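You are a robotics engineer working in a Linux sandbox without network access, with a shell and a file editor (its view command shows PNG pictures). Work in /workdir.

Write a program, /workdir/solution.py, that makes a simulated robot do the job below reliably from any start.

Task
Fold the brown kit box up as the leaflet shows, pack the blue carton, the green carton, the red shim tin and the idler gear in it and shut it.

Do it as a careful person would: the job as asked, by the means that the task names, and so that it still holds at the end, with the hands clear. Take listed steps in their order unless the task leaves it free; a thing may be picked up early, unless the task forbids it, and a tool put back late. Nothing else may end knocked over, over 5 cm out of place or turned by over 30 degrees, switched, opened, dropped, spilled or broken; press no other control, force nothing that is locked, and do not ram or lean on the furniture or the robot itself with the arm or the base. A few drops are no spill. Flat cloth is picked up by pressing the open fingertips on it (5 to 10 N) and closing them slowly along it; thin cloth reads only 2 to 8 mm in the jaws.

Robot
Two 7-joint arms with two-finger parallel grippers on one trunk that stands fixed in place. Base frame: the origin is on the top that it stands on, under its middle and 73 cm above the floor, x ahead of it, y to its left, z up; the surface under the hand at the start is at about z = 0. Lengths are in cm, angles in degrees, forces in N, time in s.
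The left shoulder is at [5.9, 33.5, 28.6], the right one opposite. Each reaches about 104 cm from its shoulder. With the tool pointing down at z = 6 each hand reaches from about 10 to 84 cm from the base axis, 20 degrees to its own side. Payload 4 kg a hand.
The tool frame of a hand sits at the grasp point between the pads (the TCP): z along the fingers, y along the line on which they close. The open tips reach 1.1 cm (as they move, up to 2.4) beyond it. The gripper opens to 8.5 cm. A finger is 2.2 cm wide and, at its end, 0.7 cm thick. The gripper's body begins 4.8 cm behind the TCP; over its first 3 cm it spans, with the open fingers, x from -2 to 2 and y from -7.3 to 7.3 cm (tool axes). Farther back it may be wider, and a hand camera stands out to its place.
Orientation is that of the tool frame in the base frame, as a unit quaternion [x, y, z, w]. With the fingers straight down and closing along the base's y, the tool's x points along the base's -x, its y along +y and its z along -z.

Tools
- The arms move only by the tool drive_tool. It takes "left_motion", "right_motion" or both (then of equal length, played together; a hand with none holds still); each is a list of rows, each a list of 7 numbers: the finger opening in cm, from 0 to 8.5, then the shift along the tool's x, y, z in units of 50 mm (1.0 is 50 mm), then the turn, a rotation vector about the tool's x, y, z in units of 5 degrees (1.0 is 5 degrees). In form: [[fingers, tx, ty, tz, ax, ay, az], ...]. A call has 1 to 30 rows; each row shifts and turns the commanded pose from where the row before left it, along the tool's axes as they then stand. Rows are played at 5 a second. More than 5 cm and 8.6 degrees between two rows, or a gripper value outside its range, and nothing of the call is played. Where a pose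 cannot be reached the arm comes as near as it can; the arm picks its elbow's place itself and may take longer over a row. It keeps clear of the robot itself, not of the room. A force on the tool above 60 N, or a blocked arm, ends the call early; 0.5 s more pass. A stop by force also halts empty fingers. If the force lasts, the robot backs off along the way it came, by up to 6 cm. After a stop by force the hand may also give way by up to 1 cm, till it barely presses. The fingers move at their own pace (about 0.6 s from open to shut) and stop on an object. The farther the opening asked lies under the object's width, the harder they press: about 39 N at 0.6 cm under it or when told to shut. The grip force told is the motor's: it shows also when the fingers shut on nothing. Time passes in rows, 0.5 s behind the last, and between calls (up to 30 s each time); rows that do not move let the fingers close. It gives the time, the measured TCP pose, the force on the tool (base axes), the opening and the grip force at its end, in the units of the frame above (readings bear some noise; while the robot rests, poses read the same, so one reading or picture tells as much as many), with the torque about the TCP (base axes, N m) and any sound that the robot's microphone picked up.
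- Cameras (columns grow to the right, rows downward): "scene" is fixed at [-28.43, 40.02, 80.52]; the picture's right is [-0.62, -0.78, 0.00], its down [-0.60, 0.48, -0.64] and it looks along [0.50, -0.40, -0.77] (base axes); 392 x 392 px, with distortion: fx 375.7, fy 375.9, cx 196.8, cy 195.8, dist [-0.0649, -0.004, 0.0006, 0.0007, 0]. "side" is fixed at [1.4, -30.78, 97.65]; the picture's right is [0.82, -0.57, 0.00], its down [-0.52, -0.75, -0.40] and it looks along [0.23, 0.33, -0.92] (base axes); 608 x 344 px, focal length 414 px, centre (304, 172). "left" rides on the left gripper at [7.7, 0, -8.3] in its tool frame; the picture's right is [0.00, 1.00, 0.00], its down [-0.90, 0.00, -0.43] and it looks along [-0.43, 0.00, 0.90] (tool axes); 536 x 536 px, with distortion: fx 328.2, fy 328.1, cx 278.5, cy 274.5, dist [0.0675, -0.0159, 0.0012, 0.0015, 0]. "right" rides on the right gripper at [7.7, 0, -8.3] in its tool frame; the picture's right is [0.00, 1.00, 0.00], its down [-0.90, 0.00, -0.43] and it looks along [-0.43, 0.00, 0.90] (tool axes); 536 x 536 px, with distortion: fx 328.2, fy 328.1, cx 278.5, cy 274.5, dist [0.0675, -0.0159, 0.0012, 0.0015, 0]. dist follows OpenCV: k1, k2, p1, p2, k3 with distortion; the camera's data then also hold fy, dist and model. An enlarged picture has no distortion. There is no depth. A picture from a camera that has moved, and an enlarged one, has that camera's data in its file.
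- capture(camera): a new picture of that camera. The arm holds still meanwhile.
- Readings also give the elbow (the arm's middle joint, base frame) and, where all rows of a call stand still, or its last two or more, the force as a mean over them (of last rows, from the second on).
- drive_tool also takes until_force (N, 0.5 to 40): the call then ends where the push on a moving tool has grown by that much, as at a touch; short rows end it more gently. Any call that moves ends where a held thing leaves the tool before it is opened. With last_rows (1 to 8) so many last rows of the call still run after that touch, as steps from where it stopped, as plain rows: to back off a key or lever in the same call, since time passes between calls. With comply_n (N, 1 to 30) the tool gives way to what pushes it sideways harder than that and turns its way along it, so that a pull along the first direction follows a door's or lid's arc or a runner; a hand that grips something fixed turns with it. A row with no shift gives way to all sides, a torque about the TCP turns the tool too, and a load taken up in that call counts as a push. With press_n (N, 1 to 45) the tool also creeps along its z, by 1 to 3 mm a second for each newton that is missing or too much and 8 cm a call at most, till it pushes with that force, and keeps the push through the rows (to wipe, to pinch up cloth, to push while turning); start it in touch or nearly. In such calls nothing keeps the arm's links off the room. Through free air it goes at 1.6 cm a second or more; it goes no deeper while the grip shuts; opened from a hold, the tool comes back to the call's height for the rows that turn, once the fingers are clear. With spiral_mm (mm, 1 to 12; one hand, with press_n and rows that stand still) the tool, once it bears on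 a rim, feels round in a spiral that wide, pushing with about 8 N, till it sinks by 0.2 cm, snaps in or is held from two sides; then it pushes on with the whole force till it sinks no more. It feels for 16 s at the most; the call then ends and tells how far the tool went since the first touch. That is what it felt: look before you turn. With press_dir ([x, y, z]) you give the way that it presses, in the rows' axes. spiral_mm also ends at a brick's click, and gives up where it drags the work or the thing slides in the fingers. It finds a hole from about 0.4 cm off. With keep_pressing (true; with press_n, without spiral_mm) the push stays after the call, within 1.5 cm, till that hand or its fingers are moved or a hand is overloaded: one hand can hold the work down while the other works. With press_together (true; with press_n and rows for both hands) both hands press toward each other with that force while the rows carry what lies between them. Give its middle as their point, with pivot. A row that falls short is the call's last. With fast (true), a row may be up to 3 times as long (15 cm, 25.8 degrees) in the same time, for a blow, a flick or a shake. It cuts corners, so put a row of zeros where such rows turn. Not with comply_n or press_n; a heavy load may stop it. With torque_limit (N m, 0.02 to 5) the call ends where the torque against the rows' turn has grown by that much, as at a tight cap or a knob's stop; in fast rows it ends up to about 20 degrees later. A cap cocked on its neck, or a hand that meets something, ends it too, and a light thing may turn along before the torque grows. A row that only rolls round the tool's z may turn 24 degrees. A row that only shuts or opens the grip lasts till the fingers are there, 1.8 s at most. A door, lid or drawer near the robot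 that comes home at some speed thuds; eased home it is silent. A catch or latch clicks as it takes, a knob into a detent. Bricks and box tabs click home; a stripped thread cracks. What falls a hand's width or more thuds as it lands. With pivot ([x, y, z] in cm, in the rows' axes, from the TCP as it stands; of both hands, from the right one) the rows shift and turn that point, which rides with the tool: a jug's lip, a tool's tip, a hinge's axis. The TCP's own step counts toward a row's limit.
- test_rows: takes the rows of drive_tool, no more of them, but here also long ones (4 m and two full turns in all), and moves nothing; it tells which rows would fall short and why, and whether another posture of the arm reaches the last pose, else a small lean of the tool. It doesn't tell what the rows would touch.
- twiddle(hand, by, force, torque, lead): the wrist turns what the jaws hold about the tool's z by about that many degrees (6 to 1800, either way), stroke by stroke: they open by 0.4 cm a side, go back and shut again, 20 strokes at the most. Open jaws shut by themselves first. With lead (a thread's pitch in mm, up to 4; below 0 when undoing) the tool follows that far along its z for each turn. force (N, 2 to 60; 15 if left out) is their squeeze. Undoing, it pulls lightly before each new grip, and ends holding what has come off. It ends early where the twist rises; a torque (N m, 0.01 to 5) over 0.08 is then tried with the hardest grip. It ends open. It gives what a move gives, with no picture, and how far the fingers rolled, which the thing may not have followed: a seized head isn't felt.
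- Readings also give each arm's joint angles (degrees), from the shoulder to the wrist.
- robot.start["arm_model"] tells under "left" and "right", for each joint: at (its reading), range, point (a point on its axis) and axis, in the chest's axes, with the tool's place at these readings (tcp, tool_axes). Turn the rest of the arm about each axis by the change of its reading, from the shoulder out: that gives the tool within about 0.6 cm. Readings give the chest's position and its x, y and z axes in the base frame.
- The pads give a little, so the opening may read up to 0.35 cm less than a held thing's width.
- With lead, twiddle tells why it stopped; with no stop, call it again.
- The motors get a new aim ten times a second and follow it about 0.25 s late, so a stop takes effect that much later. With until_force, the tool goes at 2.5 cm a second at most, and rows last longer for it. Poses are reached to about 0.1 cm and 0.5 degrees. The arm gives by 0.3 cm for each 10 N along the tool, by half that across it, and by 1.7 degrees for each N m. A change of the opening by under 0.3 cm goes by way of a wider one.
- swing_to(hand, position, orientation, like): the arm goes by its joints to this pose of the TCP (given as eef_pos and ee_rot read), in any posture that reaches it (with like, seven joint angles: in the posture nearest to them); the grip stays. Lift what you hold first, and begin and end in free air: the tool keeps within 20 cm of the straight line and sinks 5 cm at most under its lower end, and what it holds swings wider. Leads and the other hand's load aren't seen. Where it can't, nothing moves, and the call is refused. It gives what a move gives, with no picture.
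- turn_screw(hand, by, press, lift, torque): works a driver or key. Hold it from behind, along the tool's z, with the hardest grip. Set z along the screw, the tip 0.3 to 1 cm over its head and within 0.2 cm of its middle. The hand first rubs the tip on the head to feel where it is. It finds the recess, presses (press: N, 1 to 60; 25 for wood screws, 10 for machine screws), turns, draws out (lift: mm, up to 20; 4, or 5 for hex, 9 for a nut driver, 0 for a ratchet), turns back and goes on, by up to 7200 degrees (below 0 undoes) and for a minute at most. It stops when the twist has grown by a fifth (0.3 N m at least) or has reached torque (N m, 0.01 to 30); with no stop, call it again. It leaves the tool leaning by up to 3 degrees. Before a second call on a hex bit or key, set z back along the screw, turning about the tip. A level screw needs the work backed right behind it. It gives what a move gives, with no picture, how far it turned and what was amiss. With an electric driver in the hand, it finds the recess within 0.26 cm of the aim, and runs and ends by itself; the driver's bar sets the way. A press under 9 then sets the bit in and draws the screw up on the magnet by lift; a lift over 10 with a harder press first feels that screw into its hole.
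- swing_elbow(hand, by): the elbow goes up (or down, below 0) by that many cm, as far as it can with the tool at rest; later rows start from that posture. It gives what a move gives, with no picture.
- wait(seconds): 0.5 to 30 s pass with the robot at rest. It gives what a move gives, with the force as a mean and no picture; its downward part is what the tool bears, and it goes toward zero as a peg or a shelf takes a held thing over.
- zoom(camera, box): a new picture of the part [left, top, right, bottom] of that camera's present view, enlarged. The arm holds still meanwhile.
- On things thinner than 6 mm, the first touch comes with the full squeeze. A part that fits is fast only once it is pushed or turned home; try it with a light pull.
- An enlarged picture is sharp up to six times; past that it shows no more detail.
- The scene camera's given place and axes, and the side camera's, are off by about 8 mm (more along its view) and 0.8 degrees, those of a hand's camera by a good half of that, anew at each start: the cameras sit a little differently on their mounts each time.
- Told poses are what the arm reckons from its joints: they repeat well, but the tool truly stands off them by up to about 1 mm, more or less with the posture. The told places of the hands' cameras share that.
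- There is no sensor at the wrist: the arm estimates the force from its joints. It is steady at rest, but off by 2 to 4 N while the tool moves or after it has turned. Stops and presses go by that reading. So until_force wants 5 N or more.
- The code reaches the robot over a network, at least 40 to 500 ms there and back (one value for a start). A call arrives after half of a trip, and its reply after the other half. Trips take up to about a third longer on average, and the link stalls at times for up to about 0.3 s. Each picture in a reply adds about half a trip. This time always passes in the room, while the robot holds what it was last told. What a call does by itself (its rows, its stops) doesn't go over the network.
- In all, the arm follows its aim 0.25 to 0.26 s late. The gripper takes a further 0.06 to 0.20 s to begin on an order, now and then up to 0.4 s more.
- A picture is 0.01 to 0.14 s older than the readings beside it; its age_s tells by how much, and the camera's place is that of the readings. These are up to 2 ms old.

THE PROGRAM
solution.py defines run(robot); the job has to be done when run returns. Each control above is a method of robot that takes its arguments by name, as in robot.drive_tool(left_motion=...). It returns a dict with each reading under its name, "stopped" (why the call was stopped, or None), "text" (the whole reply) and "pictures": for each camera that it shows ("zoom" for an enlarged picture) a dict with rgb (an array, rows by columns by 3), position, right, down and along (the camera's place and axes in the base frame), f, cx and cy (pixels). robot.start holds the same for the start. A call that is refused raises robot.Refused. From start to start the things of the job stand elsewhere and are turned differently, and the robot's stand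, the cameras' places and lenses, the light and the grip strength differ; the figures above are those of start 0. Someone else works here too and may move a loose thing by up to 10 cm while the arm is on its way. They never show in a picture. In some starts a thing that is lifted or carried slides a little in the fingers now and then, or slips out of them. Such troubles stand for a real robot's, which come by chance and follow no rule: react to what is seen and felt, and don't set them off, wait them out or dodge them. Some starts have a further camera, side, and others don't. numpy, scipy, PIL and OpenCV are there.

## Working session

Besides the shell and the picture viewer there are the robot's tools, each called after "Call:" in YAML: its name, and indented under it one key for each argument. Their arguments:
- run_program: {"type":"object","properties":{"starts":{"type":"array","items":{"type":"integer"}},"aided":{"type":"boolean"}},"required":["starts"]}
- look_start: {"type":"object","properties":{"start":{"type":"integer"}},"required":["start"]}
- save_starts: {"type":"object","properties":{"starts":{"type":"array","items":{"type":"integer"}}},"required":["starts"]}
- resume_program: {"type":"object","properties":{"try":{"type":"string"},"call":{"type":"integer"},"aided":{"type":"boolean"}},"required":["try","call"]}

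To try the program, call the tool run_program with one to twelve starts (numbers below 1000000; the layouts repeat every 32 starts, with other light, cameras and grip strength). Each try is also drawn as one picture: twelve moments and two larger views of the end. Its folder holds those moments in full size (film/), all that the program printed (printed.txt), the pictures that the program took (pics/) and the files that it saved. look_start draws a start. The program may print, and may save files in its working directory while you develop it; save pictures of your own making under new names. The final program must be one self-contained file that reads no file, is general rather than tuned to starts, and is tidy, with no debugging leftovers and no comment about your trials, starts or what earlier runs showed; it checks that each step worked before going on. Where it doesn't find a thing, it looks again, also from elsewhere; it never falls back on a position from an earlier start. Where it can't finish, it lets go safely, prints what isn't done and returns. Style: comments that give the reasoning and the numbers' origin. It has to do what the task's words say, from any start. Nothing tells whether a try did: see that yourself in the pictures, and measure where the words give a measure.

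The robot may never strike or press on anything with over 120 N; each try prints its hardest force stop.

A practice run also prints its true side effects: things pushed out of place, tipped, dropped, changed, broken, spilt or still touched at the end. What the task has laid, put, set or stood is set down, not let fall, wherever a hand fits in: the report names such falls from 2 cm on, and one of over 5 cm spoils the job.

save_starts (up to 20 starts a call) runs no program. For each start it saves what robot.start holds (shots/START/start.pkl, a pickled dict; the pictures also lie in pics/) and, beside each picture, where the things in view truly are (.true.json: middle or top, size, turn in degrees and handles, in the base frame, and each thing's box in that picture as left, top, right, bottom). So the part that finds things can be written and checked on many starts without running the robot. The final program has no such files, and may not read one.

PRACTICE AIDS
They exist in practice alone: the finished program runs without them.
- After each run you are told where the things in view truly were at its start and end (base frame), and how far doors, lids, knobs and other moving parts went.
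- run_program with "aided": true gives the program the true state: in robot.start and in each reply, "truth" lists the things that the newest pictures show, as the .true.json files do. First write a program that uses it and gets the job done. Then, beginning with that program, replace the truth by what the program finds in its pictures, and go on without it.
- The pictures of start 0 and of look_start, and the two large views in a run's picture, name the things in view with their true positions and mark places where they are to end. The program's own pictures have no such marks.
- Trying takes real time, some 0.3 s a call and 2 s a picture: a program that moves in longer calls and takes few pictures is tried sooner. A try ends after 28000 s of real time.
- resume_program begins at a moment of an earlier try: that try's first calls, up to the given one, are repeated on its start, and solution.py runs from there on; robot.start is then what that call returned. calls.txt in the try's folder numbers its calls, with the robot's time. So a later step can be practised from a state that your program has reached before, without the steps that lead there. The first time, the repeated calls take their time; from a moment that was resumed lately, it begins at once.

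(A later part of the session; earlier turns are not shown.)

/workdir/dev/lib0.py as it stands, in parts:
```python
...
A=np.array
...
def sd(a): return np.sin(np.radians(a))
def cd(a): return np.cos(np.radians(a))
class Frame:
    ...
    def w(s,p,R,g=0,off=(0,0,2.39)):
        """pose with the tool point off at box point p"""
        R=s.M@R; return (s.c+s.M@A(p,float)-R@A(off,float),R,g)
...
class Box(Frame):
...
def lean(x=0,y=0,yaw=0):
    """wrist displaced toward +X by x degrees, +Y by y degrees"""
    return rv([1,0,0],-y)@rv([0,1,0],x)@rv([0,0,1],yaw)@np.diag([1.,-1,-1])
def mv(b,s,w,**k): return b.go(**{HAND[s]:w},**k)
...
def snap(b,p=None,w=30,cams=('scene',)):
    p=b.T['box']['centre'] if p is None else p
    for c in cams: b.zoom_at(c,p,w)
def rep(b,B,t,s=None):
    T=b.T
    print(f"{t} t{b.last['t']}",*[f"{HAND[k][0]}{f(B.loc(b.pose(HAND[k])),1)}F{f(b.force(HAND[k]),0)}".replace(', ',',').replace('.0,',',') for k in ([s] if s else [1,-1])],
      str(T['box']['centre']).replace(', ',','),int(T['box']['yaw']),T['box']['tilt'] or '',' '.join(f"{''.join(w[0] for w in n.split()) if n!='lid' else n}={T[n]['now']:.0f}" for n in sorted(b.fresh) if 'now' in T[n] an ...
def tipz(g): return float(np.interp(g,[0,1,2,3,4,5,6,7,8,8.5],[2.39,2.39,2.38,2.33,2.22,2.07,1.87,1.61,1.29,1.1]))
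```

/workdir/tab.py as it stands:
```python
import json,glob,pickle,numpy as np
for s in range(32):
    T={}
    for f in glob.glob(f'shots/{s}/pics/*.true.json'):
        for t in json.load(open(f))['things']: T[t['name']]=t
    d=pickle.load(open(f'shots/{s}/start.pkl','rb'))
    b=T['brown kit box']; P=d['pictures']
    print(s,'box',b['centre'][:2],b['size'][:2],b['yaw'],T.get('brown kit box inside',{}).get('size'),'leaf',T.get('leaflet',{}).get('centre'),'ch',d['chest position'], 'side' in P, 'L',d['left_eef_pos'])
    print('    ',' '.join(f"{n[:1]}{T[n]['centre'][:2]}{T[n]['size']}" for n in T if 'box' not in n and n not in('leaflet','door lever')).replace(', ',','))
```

View /workdir/v/a.png

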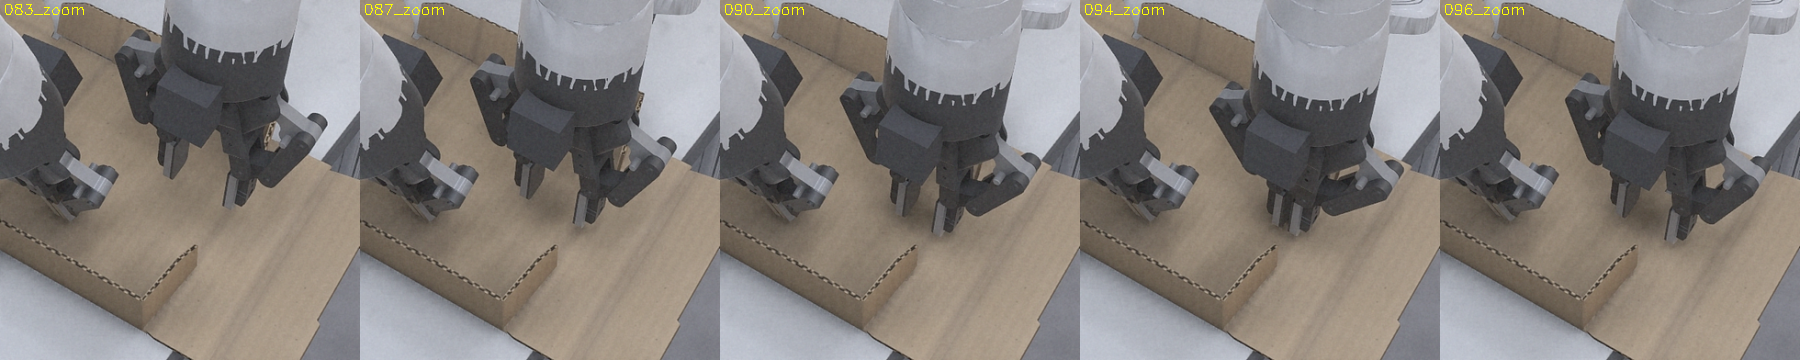

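```bash
cd /workdir; ls; cat dev/lib0.py; cat dev/steps.py; cat dev/e7.py
```

```text
dev
lg
pics
runs
shots
solution.py
start0
tab.py
v
vw
import numpy as np, pickle, time
from scipy.spatial.transform import Rotation as Rot
A=np.array
def print(*a):
    with open('log.txt','a') as fh: fh.write(' '.join(str(x) for x in a)+'\n')
def rv(axis,deg):
    a=A(axis,float); return Rot.from_rotvec(a/np.linalg.norm(a)*np.radians(deg)).as_matrix()
DOWN=np.diag([-1.,1.,-1.])
def f(v,n=2): return np.round(A(v,float),n).tolist()
class Halt(Exception): pass
class Bot:
    def __init__(s,robot):
        s.r=robot; s.last=robot.start; s.T={}; s.gap={h:min(8.5,robot.start[h+'_finger_gap']) for h in('left','right')}
        s.cmd={h:s.pose(h) for h in('left','right')}; s.take(robot.start)
    def take(s,r):
        if 'left_eef_pos' in r: s.last=r
        s.fresh=[]
        for l in r['text'].split('\n'):
            if not l.startswith(('t:','left_','right_','chest','left joints','right joints','stopped in','stops so')) and 'times; it' not in l: print('  NOTE',l[:400])
        for t in r.get('truth') or []:
            n=t['name'].replace('brown kit box','').strip() or 'box'; s.T[n]=t; s.fresh.append(n)
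        return r
    def pose(s,h): return A(s.last[h+'_eef_pos']),Rot.from_quat(s.last[h+'_ee_rot']).as_matrix()
    def force(s,h): return A(s.last[h+'_ft_force'])
    def go(s,left=None,right=None,step=4.5,turn=8,hold=0,**kw):
        """waypoints (p,R,gap) per hand"""
        W={h:w for h,w in(('left',left),('right',right)) if w}
        n=max(len(w) for w in W.values()); rows={h:[] for h in W}
        cur={h:(*s.cmd[h],s.gap[h]) for h in W}
        for i in range(n):
            k=1; tg={}
            for h,w in W.items():
                p,R,g=w[min(i,len(w)-1)]; p0,R0,g0=cur[h]
                p=p0 if p is None else A(p,float); R=R0 if R is None else R; g=g0 if g is None else g
                w_=Rot.from_matrix(R0.T@R).as_rotvec(); tg[h]=(p,R,g,w_)
                k=max(k,int(np.ceil(np.linalg.norm(p-p0)/step-1e-6)),int(np.ceil(np.degrees(np.linalg.norm(w_))/turn-1e-6)))
            for h in W:
                p0,R0,g0=cur[h]; p,R,g,w_=tg[h]
                for j in range(k):
                    Rj=R0@Rot.from_rotvec(w_*j/k).as_matrix()
                    rows[h].append([float(g0+(g-g0)*(j+1)/k),*(Rj.T@(p-p0)/k/5).tolist(),*(np.degrees(w_)/k/5).tolist()])
                cur[h]=(p,R,g)
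        for h in W: rows[h]+=[[float(cur[h][2]),0,0,0,0,0,0]]*hold
        N=len(next(iter(rows.values())))
        for a in range(0,N,30):
            r=s.take(s.r.drive_tool(**{h+'_motion':rows[h][a:a+30] for h in W},**kw))
            if r['stopped'] or 'out of reach' in r['text']:
                print('  STOP',str(r['stopped'])[:110])
                if 'as was asked' not in str(r['stopped']): raise Halt()
                for h in W: s.cmd[h]=s.pose(h); s.gap[h]=rows[h][min(a+29,N-1)][0]
                return r
        for h in W:
            s.cmd[h]=cur[h][:2]; s.gap[h]=cur[h][2]
            if 'press_n' in kw or 'comply_n' in kw: s.cmd[h]=s.pose(h)
        return r
    def show(s,tag,hs=('left','right')):
        print(tag,'t',s.last['t'],*[f"{h[0]}: {f(s.pose(h)[0])} d{f(s.pose(h)[0]-s.cmd[h][0])} F{f(s.force(h),1)} g{s.last[h+'_finger_gap']}" for h in hs])
    def look(s,cam='side',box=None):
        r=s.take(s.r.zoom(camera=cam,box=box) if box else s.r.capture(camera=cam))
        b=s.T['box']
        return r
    def zoom_at(s,cam,p,w):
        s.C=getattr(s,'C',None) or dict(s.r.start['pictures'])
        if cam not in s.C: s.C[cam]=s.r.capture(camera=cam)['pictures'][cam]
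        c=s.C[cam]; d=A(p)-c['position']; z=d@c['along']
        x=c['cx']+c['f']*(d@c['right'])/z; y=c['cy']+c['f']*(d@c['down'])/z; H,Wd=c['rgb'].shape[:2]
        hh=c['f']*w/2/z; hw=hh*Wd/H
        x=np.clip(x,hw,Wd-hw); y=np.clip(y,hh,H-hh)
        return s.look(cam,[int(x-hw),int(y-hh),int(x+hw),int(y+hh)])
    def tr(s,tag=''):
        b=s.T['box']
        print('   ',tag,'box',b['centre'],b['yaw'],b.get('tilt'),' '.join(f"{''.join(w[0] for w in n.split()) if n!='lid' else n}={s.T[n]['now']}" for n in s.fresh if 'now' in s.T[n] and abs(s.T[n]['now'])>.5))
def unit(v): v=A(v,float); return v/np.linalg.norm(v)
def ori(z,x):
    z=unit(z); x=unit(A(x,float)-z*(z@A(x,float))); return np.stack([x,np.cross(z,x),z],1)
def sd(a): return np.sin(np.radians(a))
def cd(a): return np.cos(np.radians(a))
class Frame:
    def __init__(s,b):
        T=b.T; s.c=A([*T['box']['centre'][:2],0.]); a=np.radians(T['box']['yaw']+90)
        s.M=rv([0,0,1],np.degrees(a))
    def w(s,p,R,g=0,off=(0,0,2.39)):
        """pose with the tool point off at box point p"""
        R=s.M@R; return (s.c+s.M@A(p,float)-R@A(off,float),R,g)
    def loc(s,pose,off=(0,0,2.39)): return s.M.T@(pose[0]+pose[1]@A(off,float)-s.c)

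class Arm:
    def __init__(s,start,h):
        m=start['arm_model'][h]; s.at=A(m['at']); s.rng=A(m['range']); s.pt=A(m['point'])+start['chest position']; s.ax=A(m['axis'])
        s.ax/=np.linalg.norm(s.ax,axis=1)[:,None]
        s.p0=A(m['tcp'])+start['chest position']; s.R0=A(m['tool_axes']).T
    def fk(s,q):
        R=np.eye(3); t=np.zeros(3); pts=[]; axs=[]
        E=Rot.from_rotvec(s.ax*np.radians(A(q)-s.at)[:,None]).as_matrix()
        for i in range(7):
            pts.append(R@s.pt[i]+t); axs.append(R@s.ax[i]); t=R@(s.pt[i]-E[i]@s.pt[i])+t; R=R@E[i]
        return R@s.p0+t,R@s.R0,A(pts),A(axs)
    def ik(s,p,R,q,n=60):
        q=A(q,float)
        for _ in range(n):
            p1,R1,P,X=s.fk(q); e=np.r_[(p-p1)/30,Rot.from_matrix(R@R1.T).as_rotvec()]
            J=np.r_[np.cross(X,p1-P).T/30,X.T,[[0,0,.3,0,0,0,0]]]; e=np.r_[e,-.3*np.radians(q[2])]
            d=np.linalg.solve(J.T@J+1e-4*np.eye(7),J.T@e); q+=np.degrees(d)*min(1,.4/max(abs(d).max(),1e-9))
            if abs(d).max()<1e-4: break
        return (q+180)%360-180
def ready(b):
    for h,sg in(('left',1),('right',-1)):
        a=Arm(b.r.start,h); p=A([36.,sg*20,22]); R=ori([0,0,-1],[1,0,0])
        q=a.ik(p,R,[25,20,0,100,0,60,0])
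        b.take(b.r.swing_to(hand=h,position=p.tolist(),orientation=Rot.from_matrix(R).as_quat().tolist(),like=q.tolist()))
        b.cmd[h]=(p,R); print(h,f(q,0),b.last[h+'_joint angles'])
def run(robot):
    b=Bot(robot)
    try: main(b)
    except Halt: print('HALT'); b.show('halt'); print(b.last['left_joint angles'],b.last['right_joint angles'])
class Box(Frame):
    def __init__(s,b):
        T=b.T; s.c=A([*T['box']['centre'][:2],0.]); s.M=rv([0,0,1],T['box']['yaw']-90)
HAND={1:'left',-1:'right'}
def lean(x=0,y=0,yaw=0):
    """wrist displaced toward +X by x degrees, +Y by y degrees"""
    return rv([1,0,0],-y)@rv([0,1,0],x)@rv([0,0,1],yaw)@np.diag([1.,-1,-1])
def mv(b,s,w,**k): return b.go(**{HAND[s]:w},**k)
def mv2(b,s,w,o,**k): return b.go(**{HAND[s]:w,HAND[-s]:o},**k)
def snap(b,p=None,w=30,cams=('scene',)):
    p=b.T['box']['centre'] if p is None else p
    for c in cams: b.zoom_at(c,p,w)
def rep(b,B,t,s=None):
    T=b.T
    print(f"{t} t{b.last['t']}",*[f"{HAND[k][0]}{f(B.loc(b.pose(HAND[k])),1)}F{f(b.force(HAND[k]),0)}".replace(', ',',').replace('.0,',',') for k in ([s] if s else [1,-1])],
      str(T['box']['centre']).replace(', ',','),int(T['box']['yaw']),T['box']['tilt'] or '',' '.join(f"{''.join(w[0] for w in n.split()) if n!='lid' else n}={T[n]['now']:.0f}" for n in sorted(b.fresh) if 'now' in T[n] and abs(T[n]['now'])>2))
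def tipz(g): return float(np.interp(g,[0,1,2,3,4,5,6,7,8,8.5],[2.39,2.39,2.38,2.33,2.22,2.07,1.87,1.61,1.29,1.1]))
def hold_and(b,B,s,w,at=(0,2),deep=.7):
    H=lean(y=-s*20); x,y=at
    mv2(b,s,w,[B.w([x,-s*y,6],H),B.w([x,-s*y,1.2],H)])
    mv(b,-s,[B.w([x,-s*y,.5-deep-.3],H)],step=.4)
def side(b,s,seq):
    B=Box(b); D=lean(); W=lambda y,z:B.w([0,s*(y+.65),z],D)
    hold_and(b,B,s,[W(14.1,6),W(14.1,1)])
    mv(b,s,[W(14,-.03),W(12.85,-.03)],step=.35)
    mv(b,s,[W(9.15+r*cd(a),r*sd(a)) for a,r in ((4,3.7),(8,3.6),(14,3.5),(20,3.4),(28,3.4),(36,3.4),(45,3.4))]); rep(b,B,'lift',s)
    r=3.6; arc=lambda k:W(9.15+r*cd(k)+.15*sd(k),.15+r*sd(k)-.15*cd(k))
    for top,wait in seq:
        mv(b,s,[arc(k) for k in np.linspace(55,top,8)],hold=int(wait*5)); rep(b,B,f'over{top} {wait}',s)
        mv(b,s,[arc(k) for k in np.linspace(top,60,6)[1:]]); rep(b,B,'rel',s)
    mv(b,s,[W(11.5,6)])
def ear(b,s,e=1,top=135,wait=2):
    B=Box(b); D=lean()
    W=lambda a,z,r=3.8:B.w([e*(6.6+r*cd(a)+1.1*sd(a)),s*(9.3-r*sd(a)+.65*cd(a)),z],D)
    mv(b,s,[W(-45,6),W(-45,1.5)])
    mv(b,s,[W(a,1.5) for a in np.linspace(-20,top,8)],hold=wait*5); rep(b,B,'ear',s)
    mv(b,s,[W(100,1.5),W(70,2),W(70,7)]); rep(b,B,'rel',s)
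def up(b,s,h=6): mv(b,s,[(b.cmd[HAND[s]][0]+[0,0,h],None,None)])
def main(b):
    B=Box(b); s=1
    R=lean(x=20,yaw=90)
    W=lambda x,z:B.w([x,0,z],R,0,(0,-.65,2.39))
    mv(b,s,[W(17,5),W(17,.55)],hold=1)
    mv(b,s,[W(15.8,.55),W(15.2,1.2),W(14.6,2.4),W(13.6,4)],step=.6); rep(b,B,'under',s)
    R=lean(x=10,yaw=90)
    mv(b,s,[W(6.9+r*cd(a)+.15*sd(a),.15+r*sd(a)-.15*cd(a)) for a,r in ((45,7.4),(55,7.5),(65,7.6),(75,7.7))]); rep(b,B,'75',s)
    R=lean(yaw=90)
    mv(b,s,[W(7.05,7.9)],step=1); rep(b,B,'90',s)
    def P(ph,r=3.2):
        w=min(ph*.75,90)
        return 6.9-.65*sd(w)-r*sd(ph)+.15*cd(ph),4.45+.65*cd(w)+r*cd(ph)+.15*sd(ph)
    for ph in (30,45,60,75,90):
        x,z=P(ph); g=min(3.7,ph/15); mv(b,s,[B.w([x,0,z],R,g,(0,-g/2-.65,tipz(g)))],step=.7); rep(b,B,ph,s)
    snap(b,B.c+[5,0,3],24)
    for ph in (100,115,130,145,160,170):
        x,z=P(ph); g=min(3.9,7.05-x); mv(b,s,[B.w([7.05,0,z],R,g,(0,g/2,tipz(g)))],step=.5); rep(b,B,f"{ph} g{b.last['left_finger_gap']}",s)
        if ph in(130,160): snap(b,B.c+[5,0,3],24)
    mv(b,s,[B.w([6.6,0,1.3],R,.6)],hold=2); rep(b,B,f"pinch g{b.last['left_finger_gap']}",s);snap(b,B.c+[5,0,3],24)
    mv(b,s,[B.w([6.6,0,1.3],R,3)],hold=2); rep(b,B,f"open g{b.last['left_finger_gap']}",s);snap(b,B.c+[5,0,3],24)
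```

View /workdir/start0/pics/000_scene.png

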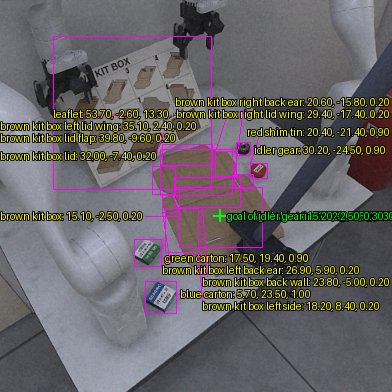

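```bash
cd /workdir; ls runs; ls runs/018_start31 runs/018_start31/film; ./lg; cat lg vw; python3 tab.py | head -40; cat dev/e6.py
```

```text
003_start1
004_start3
005_start1
006_start31
007_start31
008_start31
009_start31
010_start31
011_start31
012_start31
013_start31
014_start31
015_start31
016_start31
017_start31
018_start31
runs/018_start31:
calls.txt
film
film.png
log.txt
pics
printed.txt
solution.py

runs/018_start31/film:
00_28s.png
01_40s.png
02_48s.png
03_62s.png
04_75s.png
05_85s.png
06_93s.png
07_105s.png
08_117s.png
09_131s.png
10_132s.png
11_143s.png
/workdir/runs/018_start31
22:21:55
under t123.6 l[14.3,-0.1,3.7]F[-2,2,-3.0] [31.4,1.4,0.2] 94  lbe=-30 lfe=82 ls=83 rfe=78 rs=78 wt=15
75 t125.2 l[9.8,-0,7.5]F[0,3,-4.0] [31.4,1.4,0.2] 94  lbe=-30 lfe=82 ls=83 rfe=78 rs=78 wt=15
90 t126.4 l[7.8,0,7.9]F[0,3,-2.0] [31.4,1.4,0.2] 94  lbe=-30 lfe=82 ls=83 rfe=78 rs=78 wt=15
30 t127.4 l[6.9,-0.1,7.9]F[0,3,-2.0] [31.4,1.4,0.2] 94  lbe=-30 lfe=82 ls=83 rfe=78 rs=78 wt=15
45 t128.7 l[6.6,-0,7.3]F[0,3,-1.0] [31.4,1.4,0.2] 94  lbe=-30 lfe=82 ls=83 rfe=78 rs=78 wt=15
60 t129.6 l[6.4,-0,6.5]F[-1,3,-2.0] [31.4,1.4,0.2] 94  lbe=-30 lfe=82 ls=83 rfe=78 rs=78 wt=15
75 t130.6 l[5.9,-0.1,5.6]F[-1,2,-3.0] [31.4,1.4,0.2] 94  lbe=-30 lfe=82 ls=83 rfe=78 rs=78 wt=15
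90 t131.6 l[5.7,-0.1,4.7]F[-1,2,-1.0] [31.4,1.4,0.2] 94  lbe=-30 lfe=82 ls=83 rfe=78 rs=78 wt=15
100 g3.92 t133.3 l[5.2,-0,4.0]F[-0,2,-2.0] [31.4,1.4,0.2] 94  lbe=-30 lfe=82 ls=83 rfe=78 rs=78 wt=15
115 g3.74 t134.8 l[5.2,-0,3.1]F[-1,2,-2.0] [31.4,1.4,0.2] 94  lbe=-30 lfe=82 ls=83 rfe=78 rs=78 wt=15
130 g3.36 t136.3 l[5.5,-0,2.4]F[0,2,-4.0] [31.4,1.4,0.2] 94  lbe=-30 lfe=82 ls=83 rfe=78 rs=78 wt=15
145 g2.76 t137.4 l[5.8,0,1.8]F[-0,3,-2.0] [31.4,1.4,0.2] 94  lbe=-30 lfe=82 ls=83 rfe=78 rs=78 wt=15
160 g2.03 t138.4 l[6.1,-0.1,1.5]F[-2,4,-1.0] [31.4,1.4,0.2] 94  lbe=-30 lfe=82 ls=83 rfe=78 rs=78 wt=15
170 g1.57 t139.8 l[6.3,0,1.3]F[-2,3,-2.0] [31.4,1.4,0.2] 94  lbe=-30 lfe=82 ls=83 rfe=78 rs=78 wt=15
pinch g0.53 t141.0 l[6.6,-0,1.3]F[-3,2,-3.0] [31.4,1.4,0.2] 94  lbe=-30 lfe=82 ls=83 rfe=78 rs=78 wt=15
open g3.01 t142.7 l[6.6,-0,1.3]F[-3,2,-3.0] [31.4,1.4,0.2] 94  lbe=-30 lfe=82 ls=83 rfe=78 rs=78 wt=15
#!/bin/bash
d=$(ls -d /workdir/runs/* | tail -${2:-1} | head -1); echo $d; date +%T; cut -c1-${1:-220} $(find $d -name log.txt)
#!/bin/bash
cd /workdir; d=$(ls -d runs/* | tail -1); rm -f v/a.png; tail -1 $d/calls.txt; python3 dev/mont.py v/a.png ${1:-3} ${2:-450} $d/pics/*zoom.png
0 box [15.1, -2.5] [18.3, 13.8] -106.0 [15.6, 10.1] leaf [53.7, -2.6, 13.3] ch [-0.01, -0.01, 28.59] True L [51.69, 16.62, 23.4]
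     b[5.7,23.5][5.0,5.0,2.0] g[17.5,19.4][5.2,4.4,1.8] r[20.4,-21.4][4.8,4.8,1.8] i[30.2,-24.5][4.1,4.1,1.7]
1 box [23.2, 0.2] [18.3, 13.8] 83.0 [15.6, 10.1] leaf None ch [-0.01, -0.01, 28.58] True L [44.53, 11.52, 23.3]
     b[32.2,-21.8][5.0,5.0,2.0] g[21.0,-35.4][5.2,4.4,1.8] r[32.6,23.2][4.8,4.8,1.8] i[24.2,24.5][4.1,4.1,1.7]
2 box [22.3, 0.8] [18.3, 13.8] 56.0 [15.6, 10.1] leaf None ch [0.02, 0.0, 28.57] True L [49.79, 21.89, 23.92]
     b[3.8,-17.4][5.0,5.0,2.0] g[30.6,-24.2][5.2,4.4,1.8] r[26.6,31.8][4.8,4.8,1.8] i[32.9,23.0][4.1,4.1,1.7]
3 box [16.4, 1.2] [18.3, 13.8] -88.0 [15.6, 10.1] leaf [53.4, 1.8, 13.3] ch [-0.01, -0.01, 28.57] True L [42.08, 18.62, 32.18]
     b[17.6,28.1][5.0,5.0,2.0] g[32.5,18.8][5.2,4.4,1.8] r[17.3,-27.6][4.8,4.8,1.8] i[23.3,-14.8][4.1,4.1,1.7]
4 box [17.2, 3.5] [18.3, 13.8] 54.0 [15.6, 10.1] leaf None ch [-0.0, 0.0, 28.58] True L [48.44, 24.77, 31.0]
     b[8.2,-19.6][5.0,5.0,2.0] g[21.2,-26.9][5.2,4.4,1.8] r[16.2,24.9][4.8,4.8,1.8] i[32.0,32.4][4.1,4.1,1.7]
5 box [21.7, 2.9] [18.3, 13.8] 85.0 [15.6, 10.1] leaf None ch [-0.01, -0.01, 28.57] True L [49.34, 22.68, 24.92]
     b[26.4,-20.5][5.0,5.0,2.0] g[20.2,-34.4][5.2,4.4,1.8] r[29.9,25.8][4.8,4.8,1.8] i[18.6,24.3][4.1,4.1,1.7]
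6 box [21.3, 6.9] [18.3, 13.8] 117.0 [15.6, 10.1] leaf None ch [0.01, -0.01, 28.58] True L [48.57, 39.74, 24.19]
     b[26.3,-24.2][5.0,5.0,2.0] g[16.2,-19.1][5.2,4.4,1.8] r[19.0,40.1][4.8,4.8,1.8] i[16.2,24.0][4.1,4.1,1.7]
7 box [19.3, -0.8] [18.3, 13.8] 87.0 [15.6, 10.1] leaf None ch [0.0, 0.0, 28.58] True L [44.02, 13.31, 25.41]
     b[35.2,-20.1][5.0,5.0,2.0] g[23.6,-30.5][5.2,4.4,1.8] r[29.3,23.1][4.8,4.8,1.8] i[19.9,20.2][4.1,4.1,1.7]
8 box [21.9, 2.2] [18.3, 13.8] 111.0 [15.6, 10.1] leaf None ch [0.02, -0.01, 28.6] True L [48.14, 25.22, 29.7]
     b[18.3,-19.4][5.0,5.0,2.0] g[27.8,-21.5][5.2,4.4,1.8] r[16.4,31.6][4.8,4.8,1.8] i[13.5,21.3][4.1,4.1,1.7]
9 box [25.7, 3.5] [18.3, 13.8] 103.0 [15.6, 10.1] leaf None ch [0.01, 0.01, 28.59] True L [39.76, 23.17, 29.07]
     b[36.7,-13.2][5.0,5.0,2.0] g[26.5,-24.9][5.2,4.4,1.8] r[25.1,35.2][4.8,4.8,1.8] i[21.2,21.8][4.1,4.1,1.7]
10 box [24.1, 2.4] [18.3, 13.8] 88.0 [15.6, 10.1] leaf None ch [0.01, -0.0, 28.58] True L [43.1, 16.07, 28.25]
     b[30.8,-18.4][5.0,5.0,2.0] g[11.0,-22.6][5.2,4.4,1.8] r[33.1,19.8][4.8,4.8,1.8] i[24.4,21.4][4.1,4.1,1.7]
11 box [25.6, 2.9] [18.3, 13.8] 82.0 [15.6, 10.1] leaf None ch [-0.01, 0.01, 28.58] True L [50.45, 20.14, 27.9]
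     b[30.6,-28.5][5.0,5.0,2.0] g[9.3,-15.0][5.2,4.4,1.8] r[27.8,22.2][4.8,4.8,1.8] i[0.2,20.5][4.1,4.1,1.7]
12 box [21.7, -7.4] [18.3, 13.8] 119.0 [15.6, 10.1] leaf None ch [-0.0, -0.01, 28.59] True L [44.56, 11.13, 26.73]
     b[35.3,-24.2][5.0,5.0,2.0] g[22.9,-30.9][5.2,4.4,1.8] r[21.6,17.3][4.8,4.8,1.8] i[16.3,26.4][4.1,4.1,1.7]
13 box [24.2, 5.0] [18.3, 13.8] 109.0 [15.6, 10.1] leaf None ch [-0.02, -0.01, 28.58] True L [47.7, 26.07, 26.85]
     b[28.7,-22.1][5.0,5.0,2.0] g[11.2,-19.0][5.2,4.4,1.8] r[31.6,29.0][4.8,4.8,1.8] i[23.5,24.6][4.1,4.1,1.7]
14 box [20.9, 4.0] [18.3, 13.8] 92.0 [15.6, 10.1] leaf None ch [0.01, -0.0, 28.58] True L [41.46, 19.94, 28.3]
     b[26.3,-18.2][5.0,5.0,2.0] g[18.5,-27.6][5.2,4.4,1.8] r[35.7,21.9][4.8,4.8,1.8] i[27.1,23.0][4.1,4.1,1.7]
15 box [21.8, 3.6] [18.3, 13.8] 98.0 [15.6, 10.1] leaf None ch [-0.0, -0.0, 28.57] True L [49.83, 41.28, 32.27]
     b[0.0,-18.7][5.0,5.0,2.0] g[18.8,-15.9][5.2,4.4,1.8] r[27.6,26.1][4.8,4.8,1.8] i[15.2,35.5][4.1,4.1,1.7]
16 box [21.2, -3.4] [18.3, 13.8] 92.0 [15.6, 10.1] leaf None ch [-0.01, 0.0, 28.57] True L [44.99, 9.34, 31.15]
     b[28.7,-37.3][5.0,5.0,2.0] g[0.4,-21.8][5.2,4.4,1.8] r[3.5,22.0][4.8,4.8,1.8] i[14.3,16.0][4.1,4.1,1.7]
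17 box [14.5, 6.6] [18.3, 13.8] -93.0 [15.6, 10.1] leaf [53.2, 5.7, 13.3] ch [0.01, 0.0, 28.6] True L [51.01, 43.06, 32.47]
     b[25.3,24.0][5.0,5.0,2.0] g[16.6,31.6][5.2,4.4,1.8] r[19.0,-23.0][4.8,4.8,1.8] i[27.3,-15.6][4.1,4.1,1.7]
18 box [18.1, 2.9] [18.3, 13.8] 103.0 [15.6, 10.1] leaf None ch [0.0, 0.01, 28.58] True L [46.61, 27.97, 23.73]
     b[26.0,-28.5][5.0,5.0,2.0] g[18.4,-20.0][5.2,4.4,1.8] r[19.7,28.6][4.8,4.8,1.8] i[34.7,26.7][4.1,4.1,1.7]
19 box [20.6, -1.6] [18.3, 13.8] 58.0 [15.6, 10.1] leaf None ch [0.0, -0.01, 28.56] True L [41.61, 19.41, 33.14]
     b[34.4,-22.8][5.0,5.0,2.0] g[9.2,-23.5][5.2,4.4,1.8] r[22.4,35.3][4.8,4.8,1.8] i[21.1,22.9][4.1,4.1,1.7]
def main(b):
    side(b,1,((145,2),(145,4),(145,10))); up(b,-1); side(b,-1,((160,0),(175,0),(175,3))); ear(b,-1); up(b,1)
    B=Box(b); hold_and(b,B,1,[B.w([8,12,6],lean())]); ear(b,1); up(b,-1)
    B=Box(b); s=1
    R=lean(x=7,yaw=90); g=4.3
    W=lambda x,z:B.w([x,0,z],R,g,(0,g/2,tipz(g)))
    H=lean(x=-10,y=-20,yaw=-90)
    mv2(b,s,[B.w([17,8,7],lean(yaw=45)),W(17,6),W(17,1)],[B.w([-2,-4,7],H),B.w([-2,-4,1.2],H)])
    mv(b,-s,[B.w([-2,-4,-.2],H)],step=.4)
    mv(b,s,[W(16.8,.08),W(15.6,.08)],step=.35); rep(b,B,'push',s)
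    for L in (((2,8.7),(4,8.6),(7,8.5),(10,8.4),(14,8.3),(18,8.15)),((22,8),(26,7.8)),((30,7.6),(35,7.3)),((42,7.1),(50,6.9))):
        mv(b,s,[W(6.9+r*cd(a),.08+r*sd(a)) for a,r in L]); rep(b,B,'lift',s)
    snap(b,B.c+[5,0,3],24)
```

View /workdir/runs/018_start31/film.png

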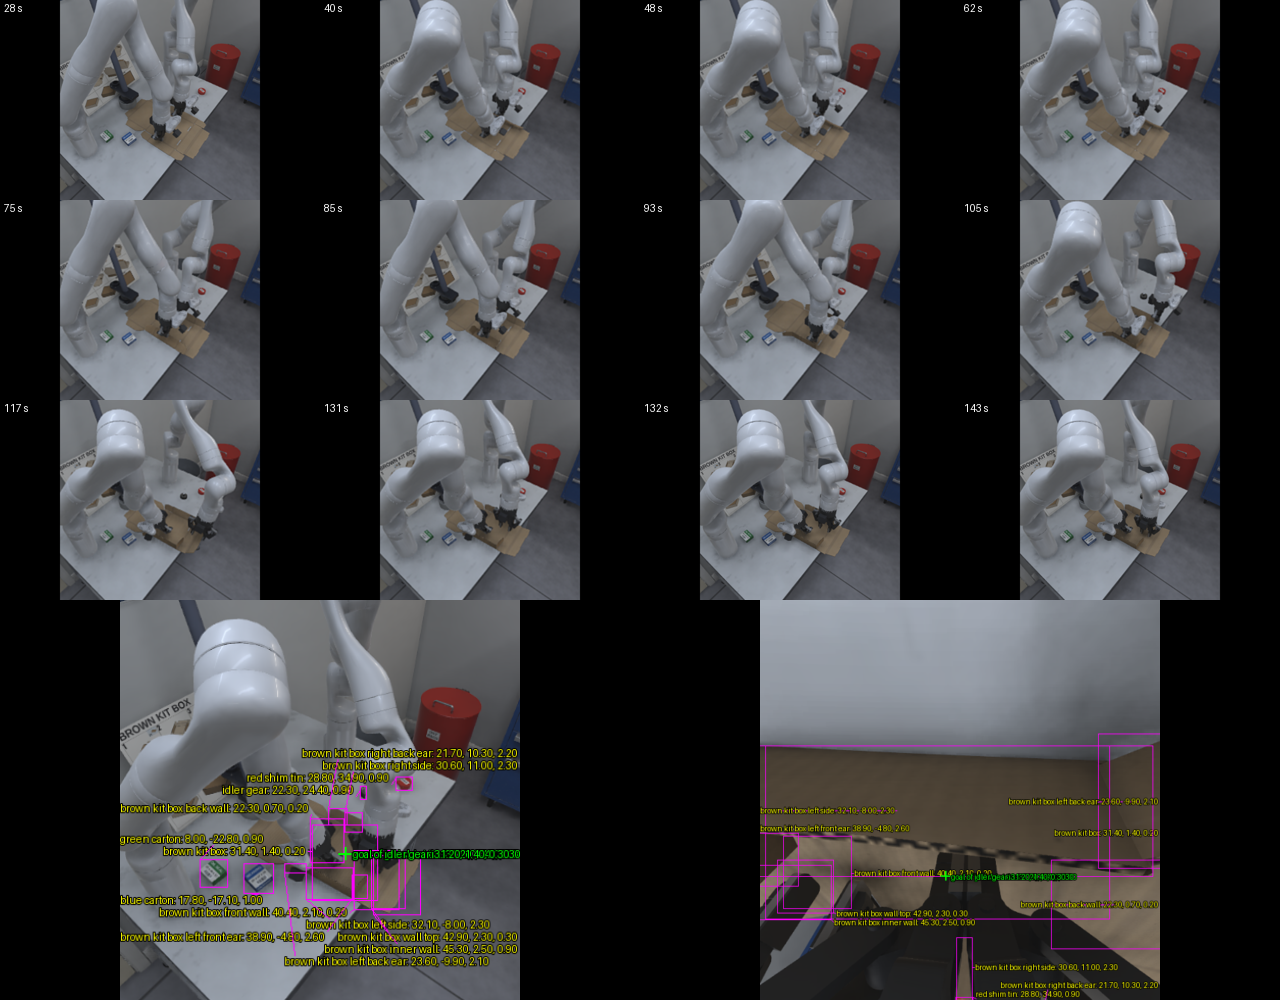

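```bash
cd /workdir; cat runs/017_start31/log.txt | cut -c1-200; cat runs/016_start31/log.txt | cut -c1-200; ls v
```

```text
lift t35.7 l[-0.1,13,2.5]F[-1,18,-1.0] [31.3,1.2,0.2] 92  rs=36
over145 2 t39.9 l[-0,7,2.6]F[-2,7,2.0] [31.3,1.2,0.2] 92  rbe=-7 rfe=-7 rs=138
rel t41.5 l[-0.1,11.8,3.5]F[-2,5,2.0] [31.3,1.2,0.2] 92  rs=68
over145 4 t47.6 l[-0,7.1,2.5]F[-0,8,1.0] [31.3,1.2,0.2] 92  rbe=-7 rfe=-7 rs=138
rel t49.3 l[-0.1,11.8,3.5]F[-3,6,3.0] [31.3,1.3,0.2] 92  rs=67
over145 10 t62.0 l[-0,7.1,2.5]F[-1,7,2.0] [31.3,1.3,0.2] 92  rbe=-8 rfe=-8 rs=138
rel t63.6 l[-0.1,11.7,3.5]F[-1,5,3.0] [31.3,1.3,0.2] 92  rs=70
lift t72.5 r[-0.1,-13,2.4]F[3,-14,6.0] [31.3,1.4,0.1] 92  ls=35 rs=69
over160 0 t74.7 r[0,-6.7,2.2]F[-2,-8,21.0] [31.3,1.4,0.1] 92  lbe=-17 lfe=-17 ls=144 rs=69
rel t76.3 r[0,-11.7,3.5]F[-1,-2,14.0] [31.3,1.4,0.1] 92  lbe=-6 lfe=-6 ls=69 rs=69
over175 0 t78.5 r[0,-6.5,1.9]F[-3,-14,38.0] [31.3,1.4,0.1] 92  lbe=-31 lfe=-31 ls=149 rs=69
rel t80.0 r[0,-11.6,3.6]F[-0,0,12.0] [31.3,1.4,0.2] 92  lbe=-17 lfe=-18 ls=72 rs=69
over175 3 t85.2 r[0.1,-6.4,1.3]F[-1,-8,22.0] [31.3,1.4,0.1] 92  lbe=-77 lfe=-77 ls=160 rs=69
rel t86.8 r[-0.1,-11.7,3.1]F[1,3,1.0] [31.3,1.4,0.2] 92  lbe=-40 lfe=-39 ls=91 rs=69
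ear t93.0 r[4.7,-6.1,1.5]F[2,1,1.0] [31.5,1.4,0.2] 94  lbe=-30 lfe=149 ls=84 rs=69
rel t94.3 r[9,-5.9,7.1]F[2,1,1.0] [31.5,1.3,0.2] 94  lbe=-30 lfe=82 ls=83 rs=69
ear t103.8 l[4.7,6.1,1.5]F[-1,4,-4.0] [31.4,1.4,0.2] 94  lbe=-30 lfe=82 ls=83 rfe=142 rs=80
rel t105.3 l[8.9,6,7.0]F[-1,3,-4.0] [31.4,1.4,0.2] 94  lbe=-30 lfe=82 ls=83 rfe=78 rs=78
push t114.4 l[13.8,0,0.2]F[5,2,-1.0] [31.4,1.4,0.2] 94  lbe=-30 lfe=82 ls=83 rfe=78 rs=78
lift t116.2 l[13.1,0.1,2.8]F[6,4,-1.0] [31.4,1.4,0.1] 94  fw=9 iw=9 lbe=-30 lfe=82 ls=83 rfe=78 rs=78 wt=10
lift t117.2 l[12.5,0.1,3.8]F[8,6,0.0] [31.4,1.4,0.1] 94  fw=11 iw=14 lbe=-30 lfe=82 ls=83 rfe=78 rs=78 wt=16
lift t118.3 l[10.6,0,4.3]F[1,2,-2.0] [31.4,1.4,0.2] 94  lbe=-30 lfe=82 ls=83 rfe=78 rs=78 wt=15
lift t119.3 l[9.1,0,5.4]F[-0,3,-2.0] [31.4,1.4,0.2] 94  lbe=-30 lfe=82 ls=83 rfe=78 rs=78 wt=15
start t80.9 l[13.7,0,6.1]F[-0,2,-2.0] r[-2,-3.9,0.6]F[-1,-5,33.0] [31.3,1.3,0.1] 92  lfe=78 ls=63 rfe=79 rs=63
[[0.0, 0.99, -0.12], [1.0, -0.0, 0.0], [-0.0, -0.12, -0.99]]
push t84.2 l[13.7,-0.1,0.1]F[2,2,-2.0] [31.3,1.3,0.1] 92  lfe=78 ls=63 rfe=79 rs=63
lift t85.7 l[13.5,-0.1,1.7]F[6,2,-2.0] [31.3,1.4,0.1] 92  fw=6 iw=4 lfe=78 ls=63 rfe=79 rs=63 wt=4
lift t86.6 l[13.1,-0,2.8]F[5,2,-3.0] [31.3,1.4,0.1] 92  fw=10 iw=7 lfe=78 ls=63 rfe=79 rs=63 wt=8
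lift t87.6 l[12.7,-0,3.9]F[5,3,-3.0] [31.3,1.4,0.1] 92  fw=14 iw=10 lfe=78 ls=63 rfe=79 rs=63 wt=12
lift t88.6 l[11.6,-0,4.9]F[-1,2,-2.0] [31.3,1.4,0.1] 92  lfe=78 ls=63 rfe=79 rs=63
rel t89.8 l[15,0,-0.5]F[-2,6,5.0] [31.3,1.4,0.2] 92  iw=-2 lfe=78 ls=63 rfe=79 rs=63 wt=-8
under t94.3 l[14.1,0.1,3.6]F[8,6,2.0] [31.1,1.4,0.1] 93  fw=3 iw=14 lfe=78 ls=63 rfe=79 rs=63 wt=42
75 t95.9 l[9.7,-0.1,7.6]F[2,4,-3.0] [31.1,1.4,0.1] 93  fw=47 iw=10 lfe=78 ls=63 rfe=79 rs=63 wt=42
90 t97.1 l[7.7,0,8.2]F[1,3,-2.0] [31.1,1.4,0.1] 93  fw=62 iw=10 lfe=78 ls=63 rfe=79 rs=63 wt=40
15 t98.9 l[7.6,-0.1,8.3]F[0,2,-2.0] [31.1,1.4,0.1] 93  fw=70 iw=10 lfe=80 ls=63 rfe=80 rs=63 wt=40
30 t100.1 l[7.4,-0.1,8.0]F[1,2,1.0] [31.1,1.4,0.1] 93  fw=75 iw=10 lfe=86 ls=63 rfe=86 rs=63 wt=42
45 t101.4 l[7.2,-0.1,7.3]F[1,4,1.0] [31.2,1.4,0.1] 93  fw=80 iw=12 lfe=93 ls=63 rfe=94 rs=63 wt=45
60 t102.5 l[6.5,-0.1,6.7]F[-0,3,2.0] [31.2,1.4,0.1] 93  fw=88 iw=12 lfe=106 ls=64 rfe=106 rs=64 wt=45
75 t103.5 l[6.2,-0.1,5.9]F[-1,4,4.0] [31.2,1.4,0.1] 93  fw=96 iw=12 lfe=118 ls=68 rfe=118 rs=67 wt=45
90 t104.5 l[5.9,-0.2,5.4]F[-2,3,10.0] [31.2,1.4,0.1] 93  fw=99 iw=13 lfe=127 ls=71 rfe=127 rs=71 wt=49
a.png
blank.png
scenes.png
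sides.png
```

```bash
cd /workdir; cat > dev/e8.py <<'E'
def e2(a): return A([cd(a),sd(a)])
def chain(fw,th,r):
    wt=min(th-12,90); ph=fw+th
    H1=A([6.9,.15])+4.35*e2(fw); H2=H1+.65*e2(fw+wt)
    return H1,H2+r*e2(ph)+.15*e2(ph-90)
def main(b):
    B=Box(b); s=1
    W=lambda x,z,l:B.w([x,0,z],lean(x=l,yaw=90),0,(0,-.65,2.39))
    mv(b,s,[W(17.5,5,30),W(17.5,.1,30)],hold=1)
    mv(b,s,[W(15.5,.1,30),W(14.3,.7,30),W(13.3,1.8,30),W(12.3,3,25)],step=.7); rep(b,B,'under',s)
    for fw,th,l in((10,85,20),(18,95,15),(32,95,10),(46,95,5)):
        mv(b,s,[W(*chain(fw,th,3.3)[1],l)],step=.7); rep(b,B,f'{fw},{th}',s)
    R=lean(yaw=90)
    for fw,th,g in((60,95,2),(72,95,3.6),(83,97,4.2)):
        x,z=chain(fw,th,3.3)[1]
        mv(b,s,[B.w([x,0,z],R,g,(0,-g/2-.65,tipz(g)))],step=.7); rep(b,B,f'{fw},{th}',s)
    snap(b,B.c+[5,0,3],24)
    for fw,th in((86,110),(88,125),(89,140),(90,155),(90,168)):
        H,(x,z)=chain(fw,th,2.65); g=H[0]+.2-x
        mv(b,s,[B.w([x,0,z],R,g,(0,-g/2,tipz(g)))],step=.5); rep(b,B,f"{fw},{th} g{g:.2f} {b.last['left_finger_gap']}",s)
        if th in(125,155): snap(b,B.c+[5,0,3],24)
    mv(b,s,[B.w([6.6,0,1.6],R,.4)],hold=2); rep(b,B,f"pinch g{b.last['left_finger_gap']}",s)
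    mv(b,s,[B.w([6.6,0,1.6],R,3)],hold=2); rep(b,B,f"open g{b.last['left_finger_gap']}",s);snap(b,B.c+[5,0,3],24)
E
cat dev/lib0.py dev/steps.py dev/e8.py > solution.py
```

```text
(no output)
```

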